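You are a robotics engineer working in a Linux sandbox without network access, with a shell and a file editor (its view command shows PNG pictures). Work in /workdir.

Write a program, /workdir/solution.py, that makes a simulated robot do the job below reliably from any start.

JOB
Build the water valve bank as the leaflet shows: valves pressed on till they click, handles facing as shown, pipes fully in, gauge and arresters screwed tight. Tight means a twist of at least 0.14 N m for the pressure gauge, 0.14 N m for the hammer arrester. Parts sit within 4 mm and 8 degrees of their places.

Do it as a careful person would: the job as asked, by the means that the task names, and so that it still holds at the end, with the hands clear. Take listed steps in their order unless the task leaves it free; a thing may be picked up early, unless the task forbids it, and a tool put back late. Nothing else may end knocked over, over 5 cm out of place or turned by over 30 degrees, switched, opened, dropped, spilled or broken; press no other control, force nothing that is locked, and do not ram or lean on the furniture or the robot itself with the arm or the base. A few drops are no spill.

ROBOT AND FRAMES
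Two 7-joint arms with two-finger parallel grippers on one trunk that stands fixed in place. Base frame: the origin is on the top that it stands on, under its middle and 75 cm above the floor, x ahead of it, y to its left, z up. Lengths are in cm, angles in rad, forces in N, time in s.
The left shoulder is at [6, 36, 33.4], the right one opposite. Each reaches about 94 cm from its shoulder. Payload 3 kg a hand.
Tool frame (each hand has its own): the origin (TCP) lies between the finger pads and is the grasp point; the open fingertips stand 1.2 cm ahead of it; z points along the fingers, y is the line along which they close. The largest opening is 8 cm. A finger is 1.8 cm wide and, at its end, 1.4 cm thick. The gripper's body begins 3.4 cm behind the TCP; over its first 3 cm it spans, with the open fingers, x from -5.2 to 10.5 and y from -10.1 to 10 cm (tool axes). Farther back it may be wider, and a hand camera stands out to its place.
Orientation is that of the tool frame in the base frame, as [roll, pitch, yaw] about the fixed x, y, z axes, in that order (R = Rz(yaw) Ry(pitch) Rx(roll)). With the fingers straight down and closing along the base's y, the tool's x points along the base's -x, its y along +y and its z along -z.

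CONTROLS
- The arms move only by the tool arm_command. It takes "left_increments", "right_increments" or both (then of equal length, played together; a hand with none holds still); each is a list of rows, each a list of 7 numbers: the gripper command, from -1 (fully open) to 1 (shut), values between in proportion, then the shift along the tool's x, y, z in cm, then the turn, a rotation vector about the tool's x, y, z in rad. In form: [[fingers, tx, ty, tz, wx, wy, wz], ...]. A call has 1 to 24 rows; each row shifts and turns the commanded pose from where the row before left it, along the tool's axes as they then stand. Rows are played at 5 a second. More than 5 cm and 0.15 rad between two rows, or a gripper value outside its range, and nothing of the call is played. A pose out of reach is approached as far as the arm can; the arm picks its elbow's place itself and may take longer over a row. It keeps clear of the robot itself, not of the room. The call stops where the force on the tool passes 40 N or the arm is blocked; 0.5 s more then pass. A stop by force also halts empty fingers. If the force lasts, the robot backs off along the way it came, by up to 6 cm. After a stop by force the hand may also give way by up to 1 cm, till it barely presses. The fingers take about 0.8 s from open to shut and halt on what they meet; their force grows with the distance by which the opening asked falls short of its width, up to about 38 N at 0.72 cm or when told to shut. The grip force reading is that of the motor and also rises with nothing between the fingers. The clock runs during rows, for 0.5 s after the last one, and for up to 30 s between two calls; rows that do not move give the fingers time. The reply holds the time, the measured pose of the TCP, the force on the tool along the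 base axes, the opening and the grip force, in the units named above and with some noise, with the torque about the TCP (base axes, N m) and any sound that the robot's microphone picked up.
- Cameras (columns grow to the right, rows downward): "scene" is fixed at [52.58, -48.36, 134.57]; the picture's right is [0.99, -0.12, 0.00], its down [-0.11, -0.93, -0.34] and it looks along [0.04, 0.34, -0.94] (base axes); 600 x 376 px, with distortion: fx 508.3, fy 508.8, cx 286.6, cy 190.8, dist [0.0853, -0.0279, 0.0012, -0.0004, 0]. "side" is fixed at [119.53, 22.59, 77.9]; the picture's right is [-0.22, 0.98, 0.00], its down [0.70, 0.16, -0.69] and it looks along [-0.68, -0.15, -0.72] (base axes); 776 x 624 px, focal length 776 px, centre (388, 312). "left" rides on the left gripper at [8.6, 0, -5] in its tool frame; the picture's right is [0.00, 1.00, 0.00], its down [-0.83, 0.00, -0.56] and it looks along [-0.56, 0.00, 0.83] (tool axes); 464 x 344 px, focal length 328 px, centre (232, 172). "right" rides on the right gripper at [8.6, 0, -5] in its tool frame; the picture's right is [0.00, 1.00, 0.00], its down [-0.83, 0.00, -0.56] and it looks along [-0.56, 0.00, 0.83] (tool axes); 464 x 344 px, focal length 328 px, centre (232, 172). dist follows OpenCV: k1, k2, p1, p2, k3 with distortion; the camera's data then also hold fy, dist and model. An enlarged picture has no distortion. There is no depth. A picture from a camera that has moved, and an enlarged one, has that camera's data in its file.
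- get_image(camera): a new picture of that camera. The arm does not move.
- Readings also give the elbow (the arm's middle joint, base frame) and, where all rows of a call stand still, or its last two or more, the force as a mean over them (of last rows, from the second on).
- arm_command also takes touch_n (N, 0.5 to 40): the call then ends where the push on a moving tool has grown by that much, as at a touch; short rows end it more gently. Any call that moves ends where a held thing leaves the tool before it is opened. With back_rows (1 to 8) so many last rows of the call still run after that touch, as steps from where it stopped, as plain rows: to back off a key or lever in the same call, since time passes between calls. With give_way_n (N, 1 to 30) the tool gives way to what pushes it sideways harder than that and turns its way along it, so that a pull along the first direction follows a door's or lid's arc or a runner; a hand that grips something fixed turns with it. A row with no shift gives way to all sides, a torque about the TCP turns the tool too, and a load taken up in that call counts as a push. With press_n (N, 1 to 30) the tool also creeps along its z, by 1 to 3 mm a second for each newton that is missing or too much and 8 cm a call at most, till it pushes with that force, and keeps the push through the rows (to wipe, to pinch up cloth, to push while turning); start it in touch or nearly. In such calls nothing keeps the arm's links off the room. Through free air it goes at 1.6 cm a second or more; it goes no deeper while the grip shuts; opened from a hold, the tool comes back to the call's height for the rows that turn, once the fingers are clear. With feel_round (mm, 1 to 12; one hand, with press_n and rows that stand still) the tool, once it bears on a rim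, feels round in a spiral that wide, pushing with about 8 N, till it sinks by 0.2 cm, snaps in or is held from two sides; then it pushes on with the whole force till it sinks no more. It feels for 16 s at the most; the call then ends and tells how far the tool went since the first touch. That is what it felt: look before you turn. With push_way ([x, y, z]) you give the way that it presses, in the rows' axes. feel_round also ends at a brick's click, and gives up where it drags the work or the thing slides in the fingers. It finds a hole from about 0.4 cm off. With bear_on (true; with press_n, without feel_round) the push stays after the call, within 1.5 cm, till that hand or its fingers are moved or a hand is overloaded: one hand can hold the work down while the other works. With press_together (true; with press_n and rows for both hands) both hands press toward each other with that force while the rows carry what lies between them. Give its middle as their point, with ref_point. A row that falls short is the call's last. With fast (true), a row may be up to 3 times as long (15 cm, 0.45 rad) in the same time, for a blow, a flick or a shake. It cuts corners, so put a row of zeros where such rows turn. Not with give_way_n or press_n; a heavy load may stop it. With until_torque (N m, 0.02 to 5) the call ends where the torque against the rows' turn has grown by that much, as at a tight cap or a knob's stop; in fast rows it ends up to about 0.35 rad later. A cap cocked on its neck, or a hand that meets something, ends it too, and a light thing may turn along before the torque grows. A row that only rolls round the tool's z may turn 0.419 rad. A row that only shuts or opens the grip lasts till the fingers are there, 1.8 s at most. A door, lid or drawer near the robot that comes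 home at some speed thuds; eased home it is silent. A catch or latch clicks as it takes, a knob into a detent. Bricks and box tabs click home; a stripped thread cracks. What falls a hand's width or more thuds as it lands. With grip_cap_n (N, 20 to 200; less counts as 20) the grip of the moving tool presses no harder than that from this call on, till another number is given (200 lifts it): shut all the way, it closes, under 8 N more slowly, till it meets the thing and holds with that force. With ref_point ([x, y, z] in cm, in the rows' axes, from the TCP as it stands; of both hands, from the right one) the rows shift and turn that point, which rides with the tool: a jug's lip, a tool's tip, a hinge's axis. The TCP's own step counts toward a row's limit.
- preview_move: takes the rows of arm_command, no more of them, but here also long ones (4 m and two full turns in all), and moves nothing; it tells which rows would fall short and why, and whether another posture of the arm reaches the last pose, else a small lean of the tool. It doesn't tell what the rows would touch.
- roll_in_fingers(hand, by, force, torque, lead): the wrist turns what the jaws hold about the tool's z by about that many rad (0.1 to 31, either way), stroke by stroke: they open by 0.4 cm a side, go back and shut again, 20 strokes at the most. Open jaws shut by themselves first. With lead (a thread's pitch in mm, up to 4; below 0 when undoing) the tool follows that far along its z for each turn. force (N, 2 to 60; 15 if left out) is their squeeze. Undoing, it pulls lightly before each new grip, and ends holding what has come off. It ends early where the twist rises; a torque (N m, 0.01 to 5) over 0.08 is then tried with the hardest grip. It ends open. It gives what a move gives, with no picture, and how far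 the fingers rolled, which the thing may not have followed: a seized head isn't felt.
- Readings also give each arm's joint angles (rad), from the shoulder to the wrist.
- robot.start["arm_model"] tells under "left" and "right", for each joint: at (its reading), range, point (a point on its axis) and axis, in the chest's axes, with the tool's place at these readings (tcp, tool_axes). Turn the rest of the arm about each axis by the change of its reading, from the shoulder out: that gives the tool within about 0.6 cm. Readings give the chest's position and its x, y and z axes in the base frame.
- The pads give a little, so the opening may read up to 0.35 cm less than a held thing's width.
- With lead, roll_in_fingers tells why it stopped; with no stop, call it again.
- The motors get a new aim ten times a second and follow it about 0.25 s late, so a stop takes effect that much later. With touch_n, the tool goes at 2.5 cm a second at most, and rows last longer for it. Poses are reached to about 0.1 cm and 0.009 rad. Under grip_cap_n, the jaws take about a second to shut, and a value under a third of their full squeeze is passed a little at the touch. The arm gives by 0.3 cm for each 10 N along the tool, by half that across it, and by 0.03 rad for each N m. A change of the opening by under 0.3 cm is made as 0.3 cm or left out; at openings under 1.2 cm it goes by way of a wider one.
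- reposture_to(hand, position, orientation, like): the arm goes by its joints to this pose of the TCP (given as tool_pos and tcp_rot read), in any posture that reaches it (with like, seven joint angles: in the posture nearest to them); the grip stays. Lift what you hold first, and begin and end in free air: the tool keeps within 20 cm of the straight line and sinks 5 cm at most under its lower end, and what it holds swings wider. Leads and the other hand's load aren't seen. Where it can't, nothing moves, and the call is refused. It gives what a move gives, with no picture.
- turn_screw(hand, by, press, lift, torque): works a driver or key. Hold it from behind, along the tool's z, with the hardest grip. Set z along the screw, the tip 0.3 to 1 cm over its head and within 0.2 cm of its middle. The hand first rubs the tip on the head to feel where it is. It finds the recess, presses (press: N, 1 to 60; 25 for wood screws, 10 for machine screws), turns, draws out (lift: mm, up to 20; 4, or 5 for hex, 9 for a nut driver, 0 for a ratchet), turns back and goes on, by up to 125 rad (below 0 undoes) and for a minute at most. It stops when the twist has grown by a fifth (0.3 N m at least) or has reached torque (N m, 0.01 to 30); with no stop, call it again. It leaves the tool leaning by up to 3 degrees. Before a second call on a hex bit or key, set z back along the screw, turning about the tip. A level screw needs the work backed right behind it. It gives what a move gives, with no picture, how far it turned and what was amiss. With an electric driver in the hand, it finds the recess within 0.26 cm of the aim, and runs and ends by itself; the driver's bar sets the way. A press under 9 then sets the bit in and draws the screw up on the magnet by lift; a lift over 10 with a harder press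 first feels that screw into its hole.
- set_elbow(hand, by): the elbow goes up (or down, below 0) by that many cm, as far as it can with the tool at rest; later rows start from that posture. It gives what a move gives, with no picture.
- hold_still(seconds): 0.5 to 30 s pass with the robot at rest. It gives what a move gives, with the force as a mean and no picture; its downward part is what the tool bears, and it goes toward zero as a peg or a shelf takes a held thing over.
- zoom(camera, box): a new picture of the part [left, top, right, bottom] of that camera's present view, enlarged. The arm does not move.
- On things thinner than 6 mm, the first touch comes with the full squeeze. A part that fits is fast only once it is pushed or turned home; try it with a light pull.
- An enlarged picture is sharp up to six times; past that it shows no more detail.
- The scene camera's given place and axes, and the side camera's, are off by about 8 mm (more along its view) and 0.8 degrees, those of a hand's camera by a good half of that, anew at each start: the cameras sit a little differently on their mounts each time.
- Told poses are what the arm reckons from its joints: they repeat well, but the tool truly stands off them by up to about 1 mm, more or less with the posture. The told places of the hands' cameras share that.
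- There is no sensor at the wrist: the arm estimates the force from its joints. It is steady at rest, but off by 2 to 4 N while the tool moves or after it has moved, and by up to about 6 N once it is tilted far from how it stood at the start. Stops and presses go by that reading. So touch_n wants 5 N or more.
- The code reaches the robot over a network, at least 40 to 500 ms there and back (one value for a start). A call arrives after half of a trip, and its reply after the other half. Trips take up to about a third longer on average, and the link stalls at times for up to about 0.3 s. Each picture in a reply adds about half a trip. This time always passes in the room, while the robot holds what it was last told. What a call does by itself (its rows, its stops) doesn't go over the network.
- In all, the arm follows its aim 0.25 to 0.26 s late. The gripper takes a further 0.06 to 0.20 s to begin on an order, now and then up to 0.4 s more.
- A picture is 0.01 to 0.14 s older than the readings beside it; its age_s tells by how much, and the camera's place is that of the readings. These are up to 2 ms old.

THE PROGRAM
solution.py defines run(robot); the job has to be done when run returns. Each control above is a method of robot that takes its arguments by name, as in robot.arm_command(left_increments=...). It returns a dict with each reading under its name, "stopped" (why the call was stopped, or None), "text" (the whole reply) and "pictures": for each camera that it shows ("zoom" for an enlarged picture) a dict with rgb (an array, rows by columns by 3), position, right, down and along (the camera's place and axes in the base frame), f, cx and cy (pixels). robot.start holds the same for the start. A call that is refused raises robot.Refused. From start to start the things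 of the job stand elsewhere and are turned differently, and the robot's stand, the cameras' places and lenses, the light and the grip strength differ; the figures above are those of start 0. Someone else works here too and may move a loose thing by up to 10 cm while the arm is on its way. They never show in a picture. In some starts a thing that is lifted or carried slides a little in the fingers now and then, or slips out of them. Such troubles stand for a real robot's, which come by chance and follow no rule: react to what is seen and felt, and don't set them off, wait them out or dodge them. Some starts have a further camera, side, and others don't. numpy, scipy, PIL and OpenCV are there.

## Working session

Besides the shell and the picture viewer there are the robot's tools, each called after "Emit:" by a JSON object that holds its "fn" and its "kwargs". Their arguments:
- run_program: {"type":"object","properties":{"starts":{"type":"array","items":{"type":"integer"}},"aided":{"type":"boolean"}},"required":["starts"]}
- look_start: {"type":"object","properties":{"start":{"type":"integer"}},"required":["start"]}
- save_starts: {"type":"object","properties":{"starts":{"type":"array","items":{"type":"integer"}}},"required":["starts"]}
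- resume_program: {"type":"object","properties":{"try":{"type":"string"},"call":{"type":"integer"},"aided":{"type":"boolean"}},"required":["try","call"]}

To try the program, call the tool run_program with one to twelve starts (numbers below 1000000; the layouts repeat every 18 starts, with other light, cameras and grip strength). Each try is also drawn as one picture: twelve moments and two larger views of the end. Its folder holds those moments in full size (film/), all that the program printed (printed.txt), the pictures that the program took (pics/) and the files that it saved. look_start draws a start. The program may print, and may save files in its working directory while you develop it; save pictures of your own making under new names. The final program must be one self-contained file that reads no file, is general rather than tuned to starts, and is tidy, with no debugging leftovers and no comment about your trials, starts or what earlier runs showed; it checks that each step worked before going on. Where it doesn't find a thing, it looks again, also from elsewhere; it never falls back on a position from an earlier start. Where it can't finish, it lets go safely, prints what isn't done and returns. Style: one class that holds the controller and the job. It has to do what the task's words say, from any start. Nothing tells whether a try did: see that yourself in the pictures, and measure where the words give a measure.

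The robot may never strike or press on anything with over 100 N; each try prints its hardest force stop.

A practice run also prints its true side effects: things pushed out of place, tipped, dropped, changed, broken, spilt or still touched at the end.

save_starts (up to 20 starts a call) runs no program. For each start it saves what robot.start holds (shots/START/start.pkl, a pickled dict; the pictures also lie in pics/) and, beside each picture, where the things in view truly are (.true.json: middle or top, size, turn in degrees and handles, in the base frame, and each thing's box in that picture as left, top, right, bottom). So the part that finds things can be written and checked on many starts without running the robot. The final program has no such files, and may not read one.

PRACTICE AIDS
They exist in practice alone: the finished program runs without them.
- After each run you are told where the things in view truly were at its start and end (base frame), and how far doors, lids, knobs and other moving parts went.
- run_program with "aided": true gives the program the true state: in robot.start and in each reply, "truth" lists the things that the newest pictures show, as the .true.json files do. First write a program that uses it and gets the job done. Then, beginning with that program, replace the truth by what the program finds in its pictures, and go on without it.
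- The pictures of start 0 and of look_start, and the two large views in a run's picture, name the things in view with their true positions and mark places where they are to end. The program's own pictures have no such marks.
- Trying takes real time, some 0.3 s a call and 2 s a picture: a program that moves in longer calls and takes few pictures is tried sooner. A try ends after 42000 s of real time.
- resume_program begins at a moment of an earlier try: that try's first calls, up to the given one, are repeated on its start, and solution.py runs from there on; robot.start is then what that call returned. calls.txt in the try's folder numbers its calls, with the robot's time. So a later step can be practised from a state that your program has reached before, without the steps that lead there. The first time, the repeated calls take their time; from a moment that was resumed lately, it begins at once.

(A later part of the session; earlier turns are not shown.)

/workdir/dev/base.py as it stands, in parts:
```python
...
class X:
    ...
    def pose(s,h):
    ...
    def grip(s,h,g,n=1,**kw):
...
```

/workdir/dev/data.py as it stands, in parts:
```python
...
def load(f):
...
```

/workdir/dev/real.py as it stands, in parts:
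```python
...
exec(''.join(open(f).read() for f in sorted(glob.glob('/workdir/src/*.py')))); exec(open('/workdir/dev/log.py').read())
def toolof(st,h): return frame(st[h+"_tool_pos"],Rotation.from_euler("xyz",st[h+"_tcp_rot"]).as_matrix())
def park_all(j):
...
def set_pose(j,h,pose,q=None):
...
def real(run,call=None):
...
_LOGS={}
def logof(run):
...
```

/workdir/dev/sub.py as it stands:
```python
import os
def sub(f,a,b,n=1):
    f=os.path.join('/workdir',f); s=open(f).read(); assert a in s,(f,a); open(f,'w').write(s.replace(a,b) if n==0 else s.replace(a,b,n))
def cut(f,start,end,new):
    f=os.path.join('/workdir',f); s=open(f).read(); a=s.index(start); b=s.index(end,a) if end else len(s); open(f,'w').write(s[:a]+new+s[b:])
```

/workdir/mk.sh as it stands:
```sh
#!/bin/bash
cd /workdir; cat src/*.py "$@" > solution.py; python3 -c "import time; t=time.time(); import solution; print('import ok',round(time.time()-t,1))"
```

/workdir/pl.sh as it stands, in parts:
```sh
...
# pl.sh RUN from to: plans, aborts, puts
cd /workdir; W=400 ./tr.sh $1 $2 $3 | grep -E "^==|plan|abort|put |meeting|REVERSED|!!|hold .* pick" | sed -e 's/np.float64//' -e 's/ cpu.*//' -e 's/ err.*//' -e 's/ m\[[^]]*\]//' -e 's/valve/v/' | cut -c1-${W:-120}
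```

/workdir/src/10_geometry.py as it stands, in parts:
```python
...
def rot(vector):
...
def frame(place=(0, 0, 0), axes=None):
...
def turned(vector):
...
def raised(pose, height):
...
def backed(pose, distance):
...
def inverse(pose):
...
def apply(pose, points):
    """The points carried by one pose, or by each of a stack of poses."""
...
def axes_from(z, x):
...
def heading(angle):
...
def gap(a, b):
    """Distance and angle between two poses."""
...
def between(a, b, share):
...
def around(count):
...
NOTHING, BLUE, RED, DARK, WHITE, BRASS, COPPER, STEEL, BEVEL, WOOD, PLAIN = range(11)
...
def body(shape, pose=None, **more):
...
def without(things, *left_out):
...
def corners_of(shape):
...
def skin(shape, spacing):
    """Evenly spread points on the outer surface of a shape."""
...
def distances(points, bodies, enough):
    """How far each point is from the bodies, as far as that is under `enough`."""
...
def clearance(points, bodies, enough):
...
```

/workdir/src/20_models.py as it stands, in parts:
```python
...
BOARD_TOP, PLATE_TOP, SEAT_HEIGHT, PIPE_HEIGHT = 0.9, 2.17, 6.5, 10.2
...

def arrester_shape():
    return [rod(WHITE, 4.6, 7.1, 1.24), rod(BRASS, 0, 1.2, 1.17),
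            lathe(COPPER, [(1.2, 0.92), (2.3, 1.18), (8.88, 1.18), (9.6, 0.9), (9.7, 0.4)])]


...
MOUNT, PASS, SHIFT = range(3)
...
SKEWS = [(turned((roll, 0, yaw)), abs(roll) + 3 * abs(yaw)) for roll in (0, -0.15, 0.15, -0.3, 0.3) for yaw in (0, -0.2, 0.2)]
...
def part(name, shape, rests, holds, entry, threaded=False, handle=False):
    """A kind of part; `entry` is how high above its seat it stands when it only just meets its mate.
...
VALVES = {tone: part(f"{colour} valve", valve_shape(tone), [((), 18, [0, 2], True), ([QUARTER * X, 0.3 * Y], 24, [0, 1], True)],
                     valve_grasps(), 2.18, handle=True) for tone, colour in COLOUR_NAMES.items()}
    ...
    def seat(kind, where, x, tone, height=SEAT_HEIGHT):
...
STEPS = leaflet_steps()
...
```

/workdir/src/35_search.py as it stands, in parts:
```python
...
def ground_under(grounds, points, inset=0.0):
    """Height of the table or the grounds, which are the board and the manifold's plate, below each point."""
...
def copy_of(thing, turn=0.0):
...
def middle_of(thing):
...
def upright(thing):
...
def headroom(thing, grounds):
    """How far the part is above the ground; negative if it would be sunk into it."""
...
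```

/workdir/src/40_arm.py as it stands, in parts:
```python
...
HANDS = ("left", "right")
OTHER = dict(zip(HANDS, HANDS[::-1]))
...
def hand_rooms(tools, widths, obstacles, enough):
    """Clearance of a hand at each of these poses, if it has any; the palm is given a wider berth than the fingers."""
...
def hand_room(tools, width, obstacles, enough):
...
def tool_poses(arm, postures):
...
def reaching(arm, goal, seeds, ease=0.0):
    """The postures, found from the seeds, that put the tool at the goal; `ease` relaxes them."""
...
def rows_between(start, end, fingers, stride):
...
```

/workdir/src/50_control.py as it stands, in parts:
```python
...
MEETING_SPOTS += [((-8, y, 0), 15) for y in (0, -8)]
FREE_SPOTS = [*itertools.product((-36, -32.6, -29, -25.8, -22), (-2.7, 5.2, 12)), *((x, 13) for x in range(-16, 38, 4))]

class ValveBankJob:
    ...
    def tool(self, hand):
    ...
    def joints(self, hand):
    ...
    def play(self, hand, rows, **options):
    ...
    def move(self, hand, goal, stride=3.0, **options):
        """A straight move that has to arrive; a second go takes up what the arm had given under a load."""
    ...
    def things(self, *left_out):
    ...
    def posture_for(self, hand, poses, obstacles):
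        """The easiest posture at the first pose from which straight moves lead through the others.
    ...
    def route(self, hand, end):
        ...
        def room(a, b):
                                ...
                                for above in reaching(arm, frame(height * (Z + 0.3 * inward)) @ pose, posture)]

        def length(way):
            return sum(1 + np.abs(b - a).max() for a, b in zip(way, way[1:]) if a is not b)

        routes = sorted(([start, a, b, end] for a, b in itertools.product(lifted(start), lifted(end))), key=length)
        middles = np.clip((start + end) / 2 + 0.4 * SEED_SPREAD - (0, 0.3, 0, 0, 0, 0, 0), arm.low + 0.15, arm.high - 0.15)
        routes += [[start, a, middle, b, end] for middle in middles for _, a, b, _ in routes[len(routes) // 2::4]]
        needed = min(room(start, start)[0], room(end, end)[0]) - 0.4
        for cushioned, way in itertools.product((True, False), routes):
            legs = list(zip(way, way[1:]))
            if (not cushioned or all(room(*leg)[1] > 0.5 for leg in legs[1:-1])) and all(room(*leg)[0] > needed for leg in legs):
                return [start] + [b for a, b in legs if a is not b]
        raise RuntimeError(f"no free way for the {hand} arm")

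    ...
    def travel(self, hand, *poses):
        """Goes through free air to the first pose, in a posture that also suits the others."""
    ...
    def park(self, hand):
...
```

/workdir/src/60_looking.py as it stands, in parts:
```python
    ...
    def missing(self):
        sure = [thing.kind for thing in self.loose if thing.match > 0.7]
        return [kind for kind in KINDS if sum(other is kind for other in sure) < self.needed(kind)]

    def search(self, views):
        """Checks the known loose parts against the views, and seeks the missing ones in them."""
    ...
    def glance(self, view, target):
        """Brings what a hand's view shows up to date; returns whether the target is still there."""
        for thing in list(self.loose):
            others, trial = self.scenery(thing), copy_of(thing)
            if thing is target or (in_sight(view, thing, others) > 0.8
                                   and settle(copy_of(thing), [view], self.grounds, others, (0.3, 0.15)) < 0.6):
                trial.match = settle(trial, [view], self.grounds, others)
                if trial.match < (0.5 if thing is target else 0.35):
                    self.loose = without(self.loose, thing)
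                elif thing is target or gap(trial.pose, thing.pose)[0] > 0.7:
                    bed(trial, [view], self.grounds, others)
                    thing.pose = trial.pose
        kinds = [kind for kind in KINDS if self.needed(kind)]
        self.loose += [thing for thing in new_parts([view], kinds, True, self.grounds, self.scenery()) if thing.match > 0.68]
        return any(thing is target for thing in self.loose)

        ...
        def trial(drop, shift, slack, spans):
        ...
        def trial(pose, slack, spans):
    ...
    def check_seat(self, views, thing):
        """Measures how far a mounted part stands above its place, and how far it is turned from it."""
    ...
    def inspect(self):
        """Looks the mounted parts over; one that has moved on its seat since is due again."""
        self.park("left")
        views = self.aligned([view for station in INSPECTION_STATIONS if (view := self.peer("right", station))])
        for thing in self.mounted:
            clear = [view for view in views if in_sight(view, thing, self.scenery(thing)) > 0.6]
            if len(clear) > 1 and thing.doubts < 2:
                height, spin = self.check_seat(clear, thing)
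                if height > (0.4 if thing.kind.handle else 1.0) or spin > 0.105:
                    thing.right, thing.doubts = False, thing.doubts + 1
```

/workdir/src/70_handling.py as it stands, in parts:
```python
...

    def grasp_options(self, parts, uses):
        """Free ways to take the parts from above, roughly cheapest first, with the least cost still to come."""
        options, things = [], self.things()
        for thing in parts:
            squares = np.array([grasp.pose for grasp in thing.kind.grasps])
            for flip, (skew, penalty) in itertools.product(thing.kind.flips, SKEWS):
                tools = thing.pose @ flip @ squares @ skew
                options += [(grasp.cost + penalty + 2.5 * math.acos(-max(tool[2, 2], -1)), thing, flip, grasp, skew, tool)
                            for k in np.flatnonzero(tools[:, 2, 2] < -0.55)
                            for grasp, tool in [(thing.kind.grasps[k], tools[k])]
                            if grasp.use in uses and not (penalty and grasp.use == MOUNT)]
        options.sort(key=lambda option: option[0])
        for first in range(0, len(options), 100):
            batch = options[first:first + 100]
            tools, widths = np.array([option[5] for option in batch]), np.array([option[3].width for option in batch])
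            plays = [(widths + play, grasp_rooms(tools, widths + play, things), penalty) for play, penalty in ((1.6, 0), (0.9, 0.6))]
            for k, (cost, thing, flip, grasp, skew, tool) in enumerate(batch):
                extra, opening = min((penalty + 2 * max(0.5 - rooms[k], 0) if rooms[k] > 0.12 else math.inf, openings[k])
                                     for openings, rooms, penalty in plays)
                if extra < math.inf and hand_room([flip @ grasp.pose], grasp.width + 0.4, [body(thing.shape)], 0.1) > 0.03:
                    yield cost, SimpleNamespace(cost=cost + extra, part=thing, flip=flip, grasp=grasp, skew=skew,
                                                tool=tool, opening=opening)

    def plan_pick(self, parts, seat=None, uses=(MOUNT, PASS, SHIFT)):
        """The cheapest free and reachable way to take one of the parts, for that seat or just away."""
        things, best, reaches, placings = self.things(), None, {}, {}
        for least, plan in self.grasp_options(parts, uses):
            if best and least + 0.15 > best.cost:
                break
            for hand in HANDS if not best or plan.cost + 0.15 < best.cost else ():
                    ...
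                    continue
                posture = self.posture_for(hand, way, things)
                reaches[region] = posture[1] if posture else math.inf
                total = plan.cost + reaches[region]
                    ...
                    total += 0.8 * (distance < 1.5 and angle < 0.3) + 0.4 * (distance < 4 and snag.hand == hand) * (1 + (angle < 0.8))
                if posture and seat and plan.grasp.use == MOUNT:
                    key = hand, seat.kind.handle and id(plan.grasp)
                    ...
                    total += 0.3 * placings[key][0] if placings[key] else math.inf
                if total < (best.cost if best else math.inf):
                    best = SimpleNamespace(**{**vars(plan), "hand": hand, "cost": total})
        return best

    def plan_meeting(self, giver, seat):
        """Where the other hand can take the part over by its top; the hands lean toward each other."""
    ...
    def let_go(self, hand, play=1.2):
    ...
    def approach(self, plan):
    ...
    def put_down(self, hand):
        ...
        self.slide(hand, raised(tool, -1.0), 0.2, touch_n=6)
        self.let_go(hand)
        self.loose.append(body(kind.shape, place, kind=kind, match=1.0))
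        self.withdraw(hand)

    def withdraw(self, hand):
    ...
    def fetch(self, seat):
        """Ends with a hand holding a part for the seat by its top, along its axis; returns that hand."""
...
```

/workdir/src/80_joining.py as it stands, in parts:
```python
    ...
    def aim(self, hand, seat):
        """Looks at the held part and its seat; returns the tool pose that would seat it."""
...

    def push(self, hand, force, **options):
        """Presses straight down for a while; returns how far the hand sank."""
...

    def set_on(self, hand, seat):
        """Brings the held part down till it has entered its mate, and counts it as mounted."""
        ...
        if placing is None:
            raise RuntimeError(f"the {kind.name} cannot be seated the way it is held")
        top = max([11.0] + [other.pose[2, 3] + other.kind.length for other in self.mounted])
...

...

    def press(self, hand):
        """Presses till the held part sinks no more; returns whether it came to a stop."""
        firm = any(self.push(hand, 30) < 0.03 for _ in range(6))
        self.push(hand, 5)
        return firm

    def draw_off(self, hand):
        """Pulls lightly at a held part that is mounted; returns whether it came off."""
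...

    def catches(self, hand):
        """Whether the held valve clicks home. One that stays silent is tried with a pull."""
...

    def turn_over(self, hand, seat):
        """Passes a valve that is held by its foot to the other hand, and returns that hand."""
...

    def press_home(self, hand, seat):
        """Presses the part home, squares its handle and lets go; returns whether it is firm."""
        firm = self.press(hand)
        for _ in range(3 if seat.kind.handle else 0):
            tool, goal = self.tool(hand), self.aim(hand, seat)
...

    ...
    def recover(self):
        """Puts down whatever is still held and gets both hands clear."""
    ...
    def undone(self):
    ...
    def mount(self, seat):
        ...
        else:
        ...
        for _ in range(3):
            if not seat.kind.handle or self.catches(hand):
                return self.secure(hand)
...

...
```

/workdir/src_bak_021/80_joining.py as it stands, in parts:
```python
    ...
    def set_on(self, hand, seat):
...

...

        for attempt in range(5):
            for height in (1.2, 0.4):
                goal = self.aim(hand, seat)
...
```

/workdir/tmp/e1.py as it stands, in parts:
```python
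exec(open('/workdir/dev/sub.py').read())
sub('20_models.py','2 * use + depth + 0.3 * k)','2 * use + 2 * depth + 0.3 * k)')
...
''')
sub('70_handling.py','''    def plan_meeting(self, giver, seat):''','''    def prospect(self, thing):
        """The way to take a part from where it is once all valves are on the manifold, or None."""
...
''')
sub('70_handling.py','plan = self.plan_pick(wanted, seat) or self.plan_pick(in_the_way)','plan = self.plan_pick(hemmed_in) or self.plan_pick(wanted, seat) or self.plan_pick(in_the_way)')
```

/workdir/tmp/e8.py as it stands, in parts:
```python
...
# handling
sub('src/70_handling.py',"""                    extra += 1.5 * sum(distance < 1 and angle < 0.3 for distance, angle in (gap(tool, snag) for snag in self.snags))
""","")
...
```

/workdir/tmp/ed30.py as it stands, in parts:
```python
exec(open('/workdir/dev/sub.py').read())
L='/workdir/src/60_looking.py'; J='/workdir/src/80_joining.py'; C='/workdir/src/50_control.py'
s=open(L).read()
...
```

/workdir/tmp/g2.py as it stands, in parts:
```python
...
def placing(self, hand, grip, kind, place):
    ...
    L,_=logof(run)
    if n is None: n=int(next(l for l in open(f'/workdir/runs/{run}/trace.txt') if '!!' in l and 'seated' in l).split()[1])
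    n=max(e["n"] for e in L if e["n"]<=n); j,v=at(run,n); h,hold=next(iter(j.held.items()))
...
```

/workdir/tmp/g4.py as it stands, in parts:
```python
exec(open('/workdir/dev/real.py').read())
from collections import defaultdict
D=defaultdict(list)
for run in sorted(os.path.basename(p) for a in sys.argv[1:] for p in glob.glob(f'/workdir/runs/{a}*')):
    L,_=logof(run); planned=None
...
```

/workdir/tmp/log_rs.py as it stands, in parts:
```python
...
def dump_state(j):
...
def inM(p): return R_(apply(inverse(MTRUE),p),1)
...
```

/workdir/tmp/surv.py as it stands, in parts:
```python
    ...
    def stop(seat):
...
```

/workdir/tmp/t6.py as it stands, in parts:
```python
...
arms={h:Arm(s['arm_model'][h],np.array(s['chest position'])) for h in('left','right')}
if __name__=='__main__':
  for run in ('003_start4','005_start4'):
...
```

```bash
cd /workdir && sed -i "s/sub('\([0-9]\)/sub('src\/\1/; s/cut('\([0-9]\)/cut('src\/\1/" tmp/e1.py && cat >> tmp/e1.py <<'E'
sub('src/70_handling.py','plan = self.plan_pick(hemmed_in) or','plan = self.plan_pick(hemmed_in, seat) or')
sub('src/70_handling.py','if posture and seat and plan.grasp.use == MOUNT:','if posture and seat and seat.kind is plan.part.kind and plan.grasp.use == MOUNT:')
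# joining
cut('src/80_joining.py','    def push(self, hand, force, **options):','    def set_on(','''    def push(self, hand, force, goal=None, **options):
        """Presses straight down for a while, easing sideways over the goal if one is given; returns how far the hand sank."""
        before = self.tool(hand)
        rows = [] if goal is None else rows_between(before, raised(goal, before[2, 3] - goal[2, 3]), self.fingers[hand], 0.05)
        self.play(hand, rows + [[self.fingers[hand]] + [0.0] * 6] * 8, press_n=force, push_way=(-before[2, :3]).tolist(), **options)
        return before[2, 3] - self.tool(hand)[2, 3]

''')
cut('src/80_joining.py','    def catches(self, hand):','    def turn_over(','''    def wrong_end_on(self, hand):
        """Presses the held valve on till it clicks, setting it straight as the arm gives.

        One that goes all the way down without a click, and then comes off again, was on by the wrong end.
        """
        valve = self.held[hand].part
        for attempt in range(4):
            if valve.clicked:
                break
            goal = self.aim(hand, valve.seat)
            if attempt and self.tool(hand)[2, 3] - goal[2, 3] < 0.18:
                self.push(hand, 5)
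                valve.clicked = not self.draw_off(hand)
                return not valve.clicked
            self.push(hand, 30, goal)
        return False

''')
sub('src/80_joining.py','if not seat.kind.handle or self.catches(hand):','if not (seat.kind.handle and self.wrong_end_on(hand)):')
sub('src/80_joining.py','''        self.let_go(hand)
        return firm

    def screw_tight''','''        firm = firm and (self.held[hand].part.clicked or not seat.kind.handle)
        self.let_go(hand)
        return firm

    def screw_tight''')
sub('src/80_joining.py','''    def press(self, hand):
        """Presses till the held part sinks no more; returns whether it came to a stop."""
        firm = any(self.push(hand, 30) < 0.03 for _ in range(6))
        self.push(hand, 5)
        return firm

''','')
sub('src/80_joining.py','''        """Presses the part home, squares its handle and lets go; returns whether it is firm."""
        firm = self.press(hand)
''','''        """Presses the part till it sinks no more, squares its handle and lets go; returns whether it is firm."""
        firm = any(self.push(hand, 30) < 0.03 for _ in range(6))
        self.push(hand, 5)
''')
sub('src/60_looking.py','''            if len(clear) > 1 and thing.doubts < 2:
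                height, spin = self.check_seat(clear, thing)
                if height > (0.4 if thing.kind.handle else 1.0) or spin > 0.105:''','''            if len(clear) > 1 and thing.right and thing.doubts < 4:
                height, spin = self.check_seat(clear, thing)
                if height > (0.4 if thing.kind.handle else 1.4) or spin > 0.105:''')
sub('src/60_looking.py','''if thing.match > 0.7]''','''if thing.match > (0.6 if upright(thing) else 0.7)]''')
sub('src/60_looking.py','''                if trial.match < (0.5 if thing is target else 0.35):
                    self.loose = without(self.loose, thing)
                elif thing is target or gap(trial.pose, thing.pose)[0] > 0.7:''','''                shifted = gap(trial.pose, thing.pose)[0] > 0.7
                if trial.match < (0.5 if thing is target and (shifted or not upright(thing)) else 0.35):
                    self.loose = without(self.loose, thing)
                elif thing is target or shifted:''')
E
python3 tmp/e1.py && ./mk.sh dev/log.py
```

```text
import ok 1.3
```

```bash
cd /workdir && python3 - <<'E'
import glob,re
for f in sorted(glob.glob('runs/031*/trace.txt')):
    L=open(f).read().split('\n'); out=[]
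    for i,l in enumerate(L):
        if 'snap' in l and ' set_on ' not in l:
            aim=next(x for x in L[i::-1] if 'part-seat' in x or 'offset' in x)
            out.append((l.split()[1],l.split()[5],re.search(r'part-seat \[.*?, .*?, (.*?)\]|z([-0-9.]+)',aim).groups()))
    print(f[14:17],sum('snap' in l and ' set_on ' in l for l in L),out)
E
```

```text
240 7 []
242 5 []
243 5 [('482', 'r', (None, '0.51'))]
244 7 []
246 7 []
247 6 [('194', 'l', ('0.2', None))]
249 6 []
250 7 []
251 7 []
253 6 [('944', 'r', (None, '0.37'))]
254 7 []
256 4 []
```

```bash
cd /workdir && python3 - <<'E'
exec(open('/workdir/dev/sub.py').read())
sub('src/80_joining.py','''        for attempt in range(4):
            if valve.clicked:''','''        for attempt in range(5):
            if valve.clicked:''')
sub('src/80_joining.py','if attempt and self.tool(hand)[2, 3] - goal[2, 3] < 0.18:','if attempt > 1 and self.tool(hand)[2, 3] - goal[2, 3] < 0.18:')
E
cat > dev/dry.py <<'E'
"""planning-only rehearsal: no vision, no physics"""
exec(open('/workdir/dev/real.py').read())
LAY={}
for p in sorted(glob.glob('/workdir/runs/02[08]_start*')+glob.glob('/workdir/runs/031_start*')):
    LAY[int(p[-3:])%18]=os.path.basename(p)
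def fresh(n):
    S=pickle.load(open(f'/workdir/runs/{LAY[n]}/states.pkl','rb')); calls=sorted(k for k in S if isinstance(k,int))
    for c in calls:
        j=real(LAY[n],c)
        if len(j.loose)>=16: return j
    return real(LAY[n])
def rig(j,log):
    def seth(h,q):
        set_pose(j,h,tool_poses(j.arms[h],q)[0],q)
        for k,hold in j.held.items(): hold.part.pose=j.tool(k)@hold.grip
    def swing(h,a,b,pose=None): seth(h,b)
    def slide(h,goal,*a,**k):
        q=j.joints(h)
        for s in np.linspace(0,1,5)[1:]:
            r=reaching(j.arms[h],between(j.tool(h),goal,s),q)
            if not len(r): break
            q=r[0]
        seth(h,q); j.reading['text']=''
    def open_to(h,w): j.reading[h+'_width']=w
    j.swing,j.slide,j.open_to=swing,slide,open_to
    j.stay=lambda *a,**k: None; j.check_hold=lambda h: None; j.reading['text']=''
    shut=j.shut_on
    def shut_on(h,thing,grasp): j.reading[h+'_width']=grasp.width; shut(h,thing,grasp)
    j.shut_on=shut_on
    def pick(plan):
        h,thing=plan.hand,plan.part; j.approach(plan); j.move(h,plan.tool); thing.pose=thing.pose@plan.flip
        j.shut_on(h,thing,plan.grasp); j.loose=without(j.loose,thing); j.slide(h,raised(j.tool(h),13))
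        log.append(f"{h[0]}{'MPS'[plan.grasp.use]}{plan.cost:.0f}"+(str([int(x) for x in inM(apply(j.held[h].lay,thing.kind.middle))[:2]]).replace(' ','') if plan.grasp.use==SHIFT or plan.cost>5 else '')); return True
    def hand_over(g,m):
        t,hold=OTHER[g],j.held[g]; j.travel(g,m.offer,backed(m.offer,12)); take=hold.part.pose@m.flip@m.grasp.pose
        j.open_to(t,m.grasp.width+1.4); j.travel(t,backed(take,18),backed(take,7),take); j.move(t,take)
        j.shut_on(t,body(hold.part.shape,hold.part.pose@m.flip,kind=hold.part.kind),m.grasp); j.let_go(g,1.6); j.move(g,backed(j.tool(g),12)); j.park(g)
    put=j.put_down
    def put_down(h): t=time.process_time(); put(h); log.append(f">{[int(x) for x in inM(middle_of(j.loose[-1]))[:2]]}({time.process_time()-t:.0f}s)".replace(' ',''))
    def mount(seat):
        h=j.fetch(seat); thing=j.held[h].part; place=j.bank.pose@seat.pose; pl=j.placing(h,j.held[h].grip,seat.kind,place)
        if pl is None: raise RuntimeError('cannot be seated')
        top=max([11.0]+[o.pose[2,3]+o.kind.length for o in j.mounted])
        j.travel(h,raised(pl[1],top+3-place[2,3]),raised(pl[1],5),pl[1]); j.move(h,pl[1])
        thing.seat,thing.place,thing.right,thing.doubts=seat,seat.pose,True,0; j.let_go(h); thing.pose=place; j.mounted.append(thing); j.move(h,raised(j.tool(h),13)); log.append(h[0].upper()+'|')
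    j.pick,j.hand_over,j.put_down,j.mount=pick,hand_over,put_down,mount
    j.check_seat=lambda *a:None; j.aligned=lambda *a:None; j.look=lambda *a:None
def premount(j,k):
    for seat in STEPS[:k]:
        if any(t.seat is seat for t in j.mounted): continue
        p=next(p for p in j.loose if p.kind is seat.kind); j.loose=without(j.loose,p)
        j.mounted.append(body(seat.kind.shape,j.bank.pose@seat.pose,kind=seat.kind,seat=seat,place=seat.pose,right=True,doubts=0))
def disturb(j,rng):
    p=rng.choice([p for p in j.loose if p.kind.handle])
    for _ in range(200):
        a,d=rng.uniform(0,6.3),rng.uniform(3,10); t=copy_of(p); c=middle_of(p)
        t.pose=frame(c+d*heading(a))@turned(rng.uniform(-.5,.5)*Z)@frame(-c)@p.pose
        t.pose=raised(t.pose,-headroom(t,j.grounds)); lv=ground_under(j.grounds,apply(t.pose,t.kind.core))
        if np.ptp(lv)==0 and lv[0]<1 and clearance(apply(t.pose,t.kind.skin.points),without(j.things(p),j.table,j.board),1)>.5: p.pose=t.pose; return [int(x) for x in inM(middle_of(p))[:2]]
def play(j,upto,log):
    bad=0
    while len(j.mounted)<upto and bad<3:
        try: j.mount(j.undone()[0])
        except RuntimeError as e:
            log.append(f'!!{e}!!'); bad+=1
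            try: j.recover()
            except RuntimeError as e: log.append(f'!!rec {e}!!')
    return bad<3
if __name__=='__main__':
    for n in map(int,sys.argv[2:]):
        t0=time.process_time(); j=fresh(n%18); log=[]; rig(j,log); premount(j,3)
        if n>=18: rng=np.random.default_rng(n); log.append(str([disturb(j,rng) for _ in range(3)]).replace(' ',''))
        ok=play(j,int(sys.argv[1]),log); print(n,'ok' if ok else 'FAIL',' '.join(log).replace(' |','|').replace('| ','|'),f'{time.process_time()-t0:.0f}s',flush=True)
E
python3 -c "
exec(open('dev/dry.py').read().split('def fresh')[0]); print(sorted(LAY))"; (timeout 560 python3 dev/dry.py 10 9 8 4 10 > tmp/d1.txt 2>&1 &  timeout 560 python3 dev/dry.py 10 15 17 6 1 > tmp/d2.txt 2>&1; wait; cat tmp/d1.txt tmp/d2.txt)
```

```text
[0, 1, 2, 3, 4, 5, 6, 7, 8, 9, 10, 11, 12, 13, 14, 15, 16, 17]
9 FAIL rS6[-15,11] >[16,12](4s) lP4 R|rP4 L|lS5[-31,1] >[28,12](5s) lP3 R|lP4 R|lP5 R|rS5[16,12] !!there is no free spot for the blue valve!! !!rec there is no free spot for the blue valve!! lS5[-35,8] >[24,12](10s) lP4 R|!!no blue valve could be taken!! !!no blue valve could be taken!! 92s
8 ok lM0 L|lS5[-22,-10] >[23,13](11s) lP4 R|lS5[-38,3] >[27,13](9s) lP4 R|rP3 L|lP4 R|lP5[-39,-6] R|lS5[-29,18] >[23,13](12s) lP3 R| 84s
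4 ok lM0 L|rP3 L|lS5[-31,0] >[24,13](5s) lP4 R|rP4 L|lP5 R|lP5 R|lS7[-41,11] >[24,13](5s) lP4 R| 64s
10 ok lS6[-21,-1] >[23,12](6s) lP3 R|rS6[-26,15] >[-16,13](12s) lS5[-16,13] >[23,12](9s) lP3 R|lS7[-34,15] >[23,12](10s) lP3 R|lP3 R|lP4 R|rS4[-20,16] >[-22,12](16s) lP4 R|lS5[-39,-12] >[27,12](8s) lP3 R| 153s
15 ok lP4 R|rP4 L|lS6[-26,18] >[23,13](6s) lP3 R|rM0 R|lP3 R|rP5 L|lS7[-37,11] >[23,13](8s) lP4 R| 60s
17 FAIL lS5[0,15] >[24,13](5s) lP4 R|lP5[-35,5] R|rS6[-12,19] !!the right hand did not arrive (it fell short)!! !!rec the right hand did not arrive (it fell short)!! !!no red valve could be taken!! !!rec the right hand did not arrive (it fell short)!! !!no red valve could be taken!! !!rec the right hand did not arrive (it fell short)!! 108s
6 ok lP4 R|lS5[-31,10] >[27,13](8s) lP4 R|rS7[-15,12] >[-16,13](54s) rP4 L|rM0 R|lP3 R|lS4[-29,-1] >[23,13](6s) lP3 R|lP5[-39,8] !!no free way for the left arm!! >[23,13](11s) lP4 R| 181s
1 ok lP4 R|rP4 L|lP5 R|lS5[-39,7] >[24,13](5s) lP4 R|lS6[-39,-5] >[28,13](10s) lP3 R|rS6[-21,5] >[-25,-2](12s) lP5 >[24,13](5s) lP4 R|rS6[-30,17] >[-25,-2](55s) lP4 R| 161s
```

```bash
cd /workdir && cat > tmp/m1.py <<'E'
exec(open('/workdir/dev/dry.py').read().split("if __name__")[0])
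j=fresh(9); premount(j,3); j.loose=[p for p in j.loose if not p.kind.handle]
print(inM(j.leaflet.pose[:3,3]))
kind=VALVES[BLUE]; rest=kind.rests[1].pose; rest=frame(-apply(rest,kind.middle)*(1,1,0))@rest
things=j.things(); ab=without(things,j.table,j.board)
ys=[(-8,-2.7,5.2),(9,13,15)][int(sys.argv[1])]
for y in ys:
  for x in (-36,-32.6,-29,-25.8,-22,-18,-12,-6,0,8,16,20,24):
    out=''
    for spin in around(8):
        place=j.board.pose@frame((x,y,BOARD_TOP),rot(spin*Z))@rest
        if clearance(apply(place,kind.skin.points),ab,3)<.8: out+='   .   '; continue
        put=''
        for h in HANDS:
            for s in (1,-1):
                tool=frame(apply(place,kind.middle)+.35*Z,axes_from(-Z,s*np.cross(place[:3,2],Z)))
                if hand_room([tool,backed(tool,5)],7.2,ab,3)>.8 and (p:=j.posture_for(h,[raised(tool,13),tool],things)) and p[1]<1.5: put+=h[0]; break
        pl=j.prospect(body(kind.shape,place,kind=kind)) if put else None
        out+=f'{put:>2}:'+(f"{pl.hand[0]}{'MPS'[pl.grasp.use]}{pl.cost:.0f} " if pl else '--- ')
    if out.strip(' .'): print(f'{x:6}{y:5}',out,flush=True)
E
(timeout 570 python3 tmp/m1.py 0 > tmp/d1.txt 2>&1 &  timeout 570 python3 tmp/m1.py 1 > tmp/d2.txt 2>&1; wait; cat tmp/d1.txt tmp/d2.txt)
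```

```text
[-2.3, 23.9, -0.0]
 -32.6 -2.7  l:lP3   :---  l:lS4   :---  l:lP3   :---  l:lP3   :--- 
 -25.8 -2.7 lr:lS5   :---   :---   :--- lr:lP5   :---   :---   :--- 
   -36  5.2    .      .     :---    .      .      .      .      .   
 -32.6  5.2   :---   :---  l:lS5   :---   :---   :---  l:lP3   :--- 
   -29  5.2    .    l:rS6  l:lS5    .      .      .      .      .   
 -25.8  5.2    .      .      .      .      .      .     :---   :--- 
   -22  5.2    .     :---   :---    .      .      .      .      .   
[-2.3, 23.9, -0.0]
   -36    9   :---   :---   :---   :---   :---   :---   :---   :--- 
 -32.6    9   :---   :---   :---   :---   :---   :---   :---   :--- 
   -22    9 lr:lP4   :---    .      .      .      .      .   lr:lS4 
    20    9   :---   :---    .      .      .      .      .      .   
    24    9   :---  l:lP4   :---   :---   :---  l:lP4   :---   :--- 
   -36   13   :---   :---   :---   :---   :---   :---   :---   :--- 
 -32.6   13   :---   :---   :---   :---   :---   :---   :---   :--- 
   -29   13  r:rS5   :---  r:lS5  r:lS5  r:lP5   :---  r:lP4  r:lS5 
 -25.8   13    .   lr:rP4 lr:rP5    .      .      .      .      .   
   -22   13 lr:lP3   :--- lr:rP4   :--- lr:rP4   :--- lr:lP3   :--- 
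   -18   13   :---   :--- lr:rP4 lr:rS6   :---   :--- lr:lS5 lr:lS5 
   -12   13   :---   :---  l:lS9   :---   :---   :---  l:lS5   :--- 
    -6   13   :---   :---  l:---   :---   :---   :---  l:lS5   :--- 
     0   13   :---   :---   :---   :---   :---   :---   :---   :--- 
     8   13   :---   :---   :---   :---   :---   :---   :---   :--- 
    16   13   :---  l:lP4 lr:rS5   :---   :---  l:lS4 lr:lS4   :--- 
    20   13  l:lP3  l:lS6  l:lP3   :---  l:lS4  l:lS4  l:lP3   :--- 
    24   13  l:lP3  l:lP3  l:lP3   :---  l:lS4  l:lP4  l:lP3   :--- 
   -36   15   :---   :---   :---   :---   :---   :---   :---   :--- 
 -32.6   15   :---   :---   :---   :---   :---   :---   :---   :--- 
   -29   15   :---   :---   :---   :---   :---   :---   :---   :--- 
 -25.8   15   :---  l:rS6  l:lS5  l:lS5   :---  l:lP3  l:lP3  l:lP3 
   -22   15 lr:lP4   :--- lr:rS5 lr:rP4 lr:rP4   :--- lr:lP3 lr:lP4 
   -18   15   :---   :--- lr:rP4 lr:rP4   :---   :--- lr:lS5 lr:lP4 
   -12   15   :---   :---  l:rS6   :---   :---   :---  l:lS5   :--- 
    -6   15   :--- lr:rP3  l:rS6   :---   :--- lr:lS5  l:lS5   :--- 
     0   15   :---   :---  l:rS6 lr:rS6   :---   :---  l:lS5 lr:lP5 
     8   15   :---   :--- lr:rS6   :---   :---   :--- lr:lS5   :--- 
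    16   15   :---  l:lP3 lr:rS5   :---   :---  l:rP4 lr:lP4   :--- 
    20   15  l:lP3  l:lP3  l:lP3   :---  l:lS4  l:lS4  l:lP3   :--- 
    24   15  l:lP3  l:lP3  l:lP3  l:lP4  l:lS4  l:lP4  l:lP3  l:lP3 
```

```bash
cd /workdir && cat > tmp/e2.py <<'E'
exec(open('/workdir/dev/sub.py').read())
cut('src/70_handling.py','    def grasp_options(','        options.sort(key=lambda option: option[0])','''    def grasp_options(self, parts, things, limit):
        """Free ways to take the parts from above, roughly cheapest first, with the least cost still to come."""
        options = []
        for thing in parts:
            holds = thing.kind.grasps
            squares, costs, uses = (np.array([getattr(grasp, name) for grasp in holds]) for name in ("pose", "cost", "use"))
            for flip, (skew, penalty) in itertools.product(thing.kind.flips, SKEWS):
                tools = thing.pose @ flip @ squares @ skew
                totals = costs + penalty + 2.5 * np.arccos(np.clip(-tools[:, 2, 2], -1, 1))
                fitting = (tools[:, 2, 2] < -0.55) & (totals < limit) & ((uses != MOUNT) | (not penalty))
                options += [(totals[k], thing, flip, holds[k], skew, tools[k]) for k in np.flatnonzero(fitting)]
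''')
cut('src/70_handling.py','    def plan_pick(','                posture = self.posture_for(hand, way, things)','''    def plan_pick(self, parts, seat=None, limit=20.0, foreseen=()):
        """The cheapest free and reachable way to take one of the parts, for that seat or just away; or None."""
        things, best, reaches, placings = self.things() + list(foreseen), None, {}, {}
        for least, plan in self.grasp_options(parts, things, limit):
            if least + 0.15 > limit:
                break
            for hand in HANDS:
                way = [backed(plan.tool, 16), backed(plan.tool, 7), plan.tool]
                region = hand, id(plan.part), (5 * plan.tool[:3, ::2][:, :2]).round().astype(int).tobytes()
                if plan.cost + reaches.get(region, 0) + 0.15 > limit:
                    continue
''')
sub('src/70_handling.py','''                if total < (best.cost if best else math.inf):
                    best = SimpleNamespace(**{**vars(plan), "hand": hand, "cost": total})
''','''                if total < limit:
                    limit, best = total, SimpleNamespace(**{**vars(plan), "hand": hand, "cost": total})
''')
E
python3 tmp/e2.py; grep -n "uses=" src/*.py dev/*.py
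```

```text
src/80_joining.py:131:        while (plan := self.plan_pick([thing], uses=[MOUNT])) is None:
```

```bash
cd /workdir && cat > tmp/e3.py <<'E'
exec(open('/workdir/dev/sub.py').read())
sub('src/70_handling.py','def grasp_options(self, parts, things, limit):','def grasp_options(self, parts, uses, things, limit):')
sub('src/70_handling.py','''            holds = thing.kind.grasps
            squares, costs, uses = (np.array([getattr(grasp, name) for grasp in holds]) for name in ("pose", "cost", "use"))
''','''            holds = [grasp for grasp in thing.kind.grasps if grasp.use in uses]
            squares, _, own_uses, costs = map(np.array, zip(*holds))
''')
sub('src/70_handling.py','((uses != MOUNT) | (not penalty))','((own_uses != MOUNT) | (not penalty))')
sub('src/70_handling.py','def plan_pick(self, parts, seat=None, limit=20.0, foreseen=()):','def plan_pick(self, parts, seat=None, uses=(MOUNT, PASS, SHIFT), limit=20.0, foreseen=()):')
sub('src/70_handling.py','self.grasp_options(parts, things, limit)','self.grasp_options(parts, uses, things, limit)')
cut('src/70_handling.py','    def prospect(','    def plan_meeting(','''    def prospect(self, thing, **options):
        """The way to take a part from where it is once all valves are on the manifold, or None."""
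        seat = next((seat for seat in self.undone() if seat.kind is thing.kind), None)
        valves = [body(seat.kind.shape, self.bank.pose @ seat.pose) for seat in self.undone() if seat.kind.handle]
        return self.plan_pick([thing], seat, foreseen=valves + [thing], **options)

    def plan_put_down(self, hand):
        """A free spot for the held part, upright if the hold allows, else as it lay: the tool's pose and the part there.

        Spots from which it is easily taken on to its seat come first.
        """
        hold, things = self.held[hand], self.things()
        kind, above_board = hold.part.kind, without(things, self.table, self.board)
        rest = kind.rests[0].pose if hold.grip[2, 2] < -0.7 else frame(axes=hold.lay[:3, :3])
        rest = frame(-apply(rest, kind.middle) * (1, 1, 0) - apply(rest, corners_of(kind.shape))[:, 2].min() * Z) @ rest
        places = np.array([self.board.pose @ frame((*spot, BOARD_TOP), rot(spin * Z)) @ rest
                           for spot, spin in itertools.product(FREE_SPOTS, around(8))])
        tools = places @ inverse(hold.grip)
        rooms = np.minimum(distances(apply(places, kind.skin.points[::2]), above_board, 2).min(1),
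                           hand_rooms(tools, hold.width + 1.2, above_board, 2))
        reaches = np.linalg.norm(tools[:, None, :2, 3] - [arm.points[0, :2] for arm in self.arms.values()], axis=2)
        costs = 0.02 * np.abs(reaches - 52).sum(1) + 0.02 * np.linalg.norm(places[:, :3, 3] - hold.part.pose[:3, 3], axis=1) - rooms
        easy, others = [], []
        for k in sorted(np.flatnonzero(rooms > 0.5), key=costs.__getitem__):
            way = [raised(tools[k], 13), raised(tools[k], 6), tools[k]]
            if len(easy) < 3 and hand_room(way, hold.width, above_board, 1) > 0.5 and (posture := self.posture_for(hand, way, things)):
                thing = body(kind.shape, places[k], kind=kind, match=1.0)
                later = posture[1] < 1.5 and self.prospect(thing, uses=(MOUNT, PASS), limit=4.4)
                (easy if later else others).append((costs[k] + 2 * posture[1] + (later.cost if later else 0), tools[k], thing))
        if not easy + others:
            raise RuntimeError(f"there is no free spot for the {kind.name}")
        return min(easy or others, key=lambda plan: plan[0])[1:]

''')
sub('src/50_control.py','FREE_SPOTS = [*itertools.product((-36, -32.6, -29, -25.8, -22), (-2.7, 5.2, 12)), *((x, 13) for x in range(-16, 38, 4))]','FREE_SPOTS = list(itertools.product(np.arange(-35.9, 37, 3.4), (-2.7, 5.2, 9, 12, 14.5)))')
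E
python3 tmp/e3.py; (timeout 570 python3 dev/dry.py 10 9 8 4 10 0 2 3 > tmp/d1.txt 2>&1 &  timeout 570 python3 dev/dry.py 10 17 6 1 5 7 11 > tmp/d2.txt 2>&1; wait; cat tmp/d1.txt tmp/d2.txt)
```

```text
9 ok rS6[-15,11] >[-1,14](7s) rP4 L|lP4 R|lS5[-31,1] >[-18,14](7s) rP3 L|rP4 L|lP4 R|lP5 R|lS5[-35,8] >[-22,14](22s) rP4 L| 108s
8 ok lM0 L|lS5[-22,-10] >[-22,14](8s) rP4 L|lS5[-38,3] >[25,14](17s) lP4 R|rP3 L|lP4 R|lP5[-39,-6] R|lS5[-29,18] >[-29,14](9s) lP3 R| 82s
4 ok lM0 L|rP3 L|lS5[-31,0] >[-22,14](5s) rP4 L|rP4 L|lP5 R|lP5 R|lS7[-41,11] >[-32,12](15s) lP4 R| 72s
10 ok lS6[-21,-1] >[-32,-2](12s) lP4 R|rS6[-26,15] >[-12,14](13s) lP4 R|lS7[-34,15] >[18,14](7s) lP3 R|lP3 R|lP4 R|rS4[-20,16] >[-22,14](8s) lP4 R|lS5[-39,-12] >[-22,14](12s) rP3 L| 143s
0 ok lP3 R|lS6[-38,4] >[21,14](13s) lP3 R|rS7[-14,12] >[-18,11](14s) rP4 L|lP4 R|lS4[-35,-3] >[-32,-2](12s) lP4 R|lP5 R|lS6[0,13] >[25,11](11s) lP4 R| 153s
17 ok lS5[0,15] >[18,14](7s) lP4 R|lP5[-35,5] R|rS6[-12,19] >[-8,14](8s) lS6[-8,14] >[25,14](12s) lP3 R|lP4 R|lP4 R|rS6[-31,16] >[-18,14](16s) rP4 L|lS7[-23,5] >[-12,14](5s) lP4 R| 144s
6 ok lP4 R|lS5[-31,10] >[-25,14](9s) lP4 R|rS7[-15,12] >[8,14](40s) rP4 L|rM0 R|lP3 R|lS4[-29,-1] >[-19,14](10s) rP4 L|lP5[-39,8] !!no free way for the left arm!! >[-36,9](7s) lP4 R| 164s
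1 ok lP4 R|rP4 L|lP5 R|lS5[-39,7] >[-32,5](14s) lP4 R|lS6[-39,-5] >[18,14](7s) rP3 L|rS6[-21,5] >[-18,14](26s) rP4 L|rS6[-30,17] >[-22,14](18s) lP4 R| 138s
5 FAIL lP4 R|rP4 L|lP5 R|lP4 R|rP5 L|lP5 R|!!the right hand did not arrive (it fell short)!! !!the right hand did not arrive (it fell short)!! !!the right hand did not arrive (it fell short)!! 62s
7 ok lP4 R|lP5 R|rP5[-25,15] L|lP3 R|lP4 R|lP5[-39,10] R|lP5[-38,-9] R| 49s
```

```bash
cd /workdir && cat > tmp/m2.py <<'E'
exec(open('/workdir/dev/dry.py').read().split("if __name__")[0])
n=int(sys.argv[1]); j=fresh(n); log=[]; rig(j,log); premount(j,3)
try:
    while len(j.mounted)<10: j.mount(j.undone()[0])
except RuntimeError as e:
    print(n,log[-2:],e,[f.name for f in traceback.extract_tb(e.__traceback__)])
    pickle.dump((dump_state(j),{k:v for k,v in j.reading.items() if k.startswith(HANDS)}),open(f'/workdir/tmp/st{n}.pkl','wb'))
    tb=e.__traceback__
    while tb.tb_next: tb=tb.tb_next
    v=tb.tb_frame.f_locals; h=v['hand']; print(j.joints(h),j.arms[h].low,j.arms[h].high,inM(j.tool(h)[:3,3]),j.tool(h)[:3,2])
    if 'goal' in v: print(v['distance'],v['angle'],inM(v['goal'][:3,3]))
    else:
        print(v['end'],v['needed'],v['room'](v['start'],v['start']),v['room'](v['end'],v['end']),len(v['routes']))
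        print(sorted([round(min(v['room'](a,b)[0] for a,b in zip(w,w[1:])),1) for w in v['routes']])[-10:])
        print([[round(v['room'](a,b)[0],1) for a,b in zip(w,w[1:])] for w in v['routes'][:16]])
E
(python3 tmp/m2.py 5 > tmp/d1.txt 2>&1 & python3 tmp/m2.py 6 > tmp/d2.txt 2>&1; wait; cat tmp/d1.txt tmp/d2.txt | sed 's/np.float64//g')
```

```text
5 ['lP5', 'R|'] the right hand did not arrive (it fell short) ['<module>', 'mount', 'fetch', 'pick', 'move']
[ 0.711 -0.149  0.344  2.934  0.375  0.58  -2.768] [-2.862 -1.728 -2.862  0.105 -2.862 -0.576 -3.648] [2.862 1.728 2.862 3.037 2.862 3.124 2.077] [-33.6, 10.6, 10.5] [-0.228 -0.092 -0.969]
8.000000000000007 5.940799642010274e-16 [-35.4, 11.4, 2.7]
6 ['L|', 'lP5[-39,8]'] no free way for the left arm ['<module>', 'mount', 'fetch', 'hand_over', 'travel', 'route']
[ 1.039  0.377  0.276  2.029  0.088  0.972 -2.674] [-2.862 -1.728 -2.862  0.105 -2.862 -0.576 -3.648] [2.862 1.728 2.862 3.037 2.862 3.124 2.077] [-39.7, 7.0, 15.6] [-0.223  0.165 -0.961]
[ 0.824  0.07   0.028  2.457  1.979  0.545 -1.938] 0.9988649627240725 ((1.3988649627240726), (1.0)) ((2.5), (1.0)) 80
[(-2.3), (-2.3), (-2.3), (-2.3), (-2.3), (-2.3), (-0.1), (0.0), (0.3), (0.6)]
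[[(1.4), (0.6), (2.5)], [(1.4), (0.3), (2.5)], [(1.4), (0.0), (2.5)], [(-2.3), (-2.3), (2.5)], [(-2.5), (-2.2), (2.5)], [(-2.9), (-0.6), (2.5)], [(1.4), (-0.1), (2.5)], [(-2.3), (-2.3), (2.5)], [(-2.3), (-2.3), (2.5)], [(-2.5), (-2.2), (2.5)], [(-2.5), (-2.2), (2.5)], [(-2.9), (-0.6), (2.5)], [(-2.9), (-0.6), (2.5)], [(-2.3), (-2.3), (2.5)], [(-2.5), (-2.2), (2.5)], [(-2.9), (-0.6), (2.5)]]
```

```bash
cd /workdir && cat > tmp/e4.py <<'E'
exec(open('/workdir/dev/sub.py').read())
sub('src/50_control.py','''        needed = min(room(start, start)[0], room(end, end)[0]) - 0.4
        for cushioned, way in itertools.product((True, False), routes):''','''        wanted = min(room(start, start)[0], room(end, end)[0]) - 0.4
        for (cushioned, needed), way in itertools.product(((True, wanted), (False, wanted), (False, wanted / 3)), routes):''')
sub('dev/dry.py','''            r=reaching(j.arms[h],between(j.tool(h),goal,s),q)''','''            a=SimpleNamespace(**vars(j.arms[h])); a.low=a.low-.08; a.high=a.high+.08
            r=reaching(a,between(j.tool(h),goal,s),q)''')
sub('dev/dry.py','''j.approach(plan); j.move(h,plan.tool); thing''','''j.snags.append(plan); j.approach(plan); j.move(h,plan.tool); j.snags.pop(); thing''')
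E
python3 tmp/e4.py; (nohup python3 dev/dry.py 17 5 2 3 11 12 13 14 15 16 > tmp/d1.txt 2>&1 &  nohup python3 dev/dry.py 10 6 18 19 20 21 22 23 24 25 26 27 28 29 > tmp/d2.txt 2>&1 &) ; sleep 570; cat tmp/d1.txt tmp/d2.txt
```

```text
5 ok lP4 R|rP4 L|lP5 R|lP4 R|rP5 L|lP5 R|rP5[-36,12] L|lM0 L|lM0 L|lM0 L|lM0 L|lM0 L|lM0 L|lM0 L| 76s
2 ok rP4 L|lP5[-24,15] R|lS7[-39,4] >[15,14](6s) lP3 R|lS5[-33,-3] >[-32,5](8s) lP3 R|lP5 R|lP5 R|lS6[-36,13] >[-32,9](28s) lP4 R|lM0 L|lM0 L|lM0 L|lM0 L|lM0 L|lM0 L|lM0 L| 144s
3 ok rP4 L|lP4 R|rS5[-26,1] >[-18,14](10s) lP4 R|rP4 L|lP4 R|lS5[-35,-3] >[-25,14](10s) lP3 R|lS6[-38,8] >[-22,14](6s) lP4 R|lM0 L|lM0 L|lM0 L|lM0 L|lM0 L|lM0 L|lM0 L| 89s
11 ok rP4 L|lS6[-39,8] >[-12,14](8s) lP3 R|lS6[-22,13] >[18,14](15s) lP4 R|rP4 L|lP4 R|rP5 L|lS5[-29,12] >[-25,14](10s) lP3 R|lM0 L|lM0 L|lM0 L|lM0 L|lM0 L|lM0 L|lM0 L| 99s
12 ok lP3 R|lP5[-39,3] R|lS6[-25,20] >[-25,14](7s) lP3 R|lP4 R|lS5[-12,14] >[-18,14](9s) lP4 R|lS5[-32,3] >[-18,14](7s) rP3 L|lP6[-33,15] R|lM0 L|lM0 L|lM0 L|lM0 L|lM0 L|lM0 L|lM0 L| 98s
6 ok lP4 R|lS5[-31,10] >[-25,14](11s) lP4 R|rS7[-15,12] >[8,14](41s) rP4 L|rM0 R|lP3 R|lS4[-29,-1] >[-19,14](10s) rP4 L|lP5[-39,8] R| 162s
18 ok [[-43,1],[-37,5],[-21,5]] lP3 R|rP4 L|lS8[-43,1] >[-25,14](18s) lP4 R|lS4[-35,-3] >[-32,-2](9s) lP4 R|lP5 R|lS6[0,13] >[25,11](11s) lP4 R|lS6[-37,5] >[-18,14](11s) lP4 R| 126s
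19 FAIL [[-16,-18],[-27,25],[-29,30]] lP3 R|lP4 R|lP5 R|lS5[-39,7] >[-25,14](19s) rP5 L|lS6[-39,-5] >[18,14](9s) rP3 L|rS6[-21,5] >[-18,14](29s) rP4 L|!!no blue valve could be taken!! !!no blue valve could be taken!! !!no blue valve could be taken!! 193s
```

```bash
cd /workdir && cat > tmp/g5.py <<'E'
exec(open('/workdir/dev/real.py').read())
for run in sorted(os.path.basename(p) for a in sys.argv[1:] for p in glob.glob(f'/workdir/runs/{a}*')):
    L,start=logof(run); known=[dict(t,n=0) for t in start.get('truth',[])]; out=[]
    tr=open(f'/workdir/runs/{run}/trace.txt').read().split('\n')
    bad=[int(l.split()[1]) for l in tr if '!!' in l and l.split()[1].isdigit() and 'peer' not in l]
    puts=[np.array(eval(l[l.index('['):l.index(']')+1])) for l in tr if l.startswith('  put')]
    for e in L:
        for t in e['truth'] or []:
            if t['centre'][2]>6.5 or not any(k in t['name'] for k in('valve','pipe','gauge','arrester')): continue
            if any(np.linalg.norm(np.subtract(t['centre'],e['st'][h+'_tool_pos']))<5 and h in e['held'] for h in HANDS): continue
            if not any(k['name']==t['name'] and np.linalg.norm(np.subtract(k['centre'],t['centre']))<1.5 for k in known):
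                if e['n']>0 and not any(np.linalg.norm(p[:2]-inM(t['centre'])[:2])<2 for p in puts) and not any(0<=e['n']-b<45 for b in bad):
                    out.append((e['n'],t['name'],inM(t['centre'])))
                known.append(t)
    print(run[-3:],out); _LOGS.clear()
E
python3 tmp/g5.py 028 031 | cut -c1-260; grep -c "abort" runs/031*/trace.txt | tr '\n' ' '
```

```text
216 [(275, 'red valve', [24.0, 13.5, 2.0]), (351, 'red valve', [-22.5, 12.6, 2.0])]
218 [(241, 'red valve', [24.1, 13.6, 2.0])]
220 []
222 [(266, 'red valve', [24.5, 13.0, 2.0]), (376, 'red valve', [-12.0, 13.7, 2.0])]
224 [(312, 'red valve', [23.2, 13.1, 2.0])]
225 [(288, 'red valve', [23.6, 12.4, 2.0])]
227 [(233, 'red valve', [24.6, 13.3, 2.0])]
228 [(192, 'red valve', [23.8, 13.4, 2.0])]
230 [(234, 'red valve', [23.3, 12.8, 2.0])]
231 []
232 [(286, 'red valve', [23.6, 13.3, 2.0])]
233 [(86, 'pressure gauge', [19.8, 12.8, 3.3]), (257, 'red valve', [22.8, 13.5, 2.0])]
240 []
242 []
243 []
244 []
246 [(299, 'red valve', [26.3, 15.1, 2.0])]
247 []
249 []
250 []
251 []
253 []
254 []
256 []
runs/031_start240/trace.txt:3 runs/031_start242/trace.txt:4 runs/031_start243/trace.txt:3 runs/031_start244/trace.txt:4 runs/031_start246/trace.txt:2 runs/031_start247/trace.txt:0 runs/031_start249/trace.txt:9 runs/031_start250/trace.txt:0 runs/031_start251/trace.txt:7 runs/031_start253/trace.txt:0 runs/031_start254/trace.txt:0 runs/031_start256/trace.txt:4 
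```

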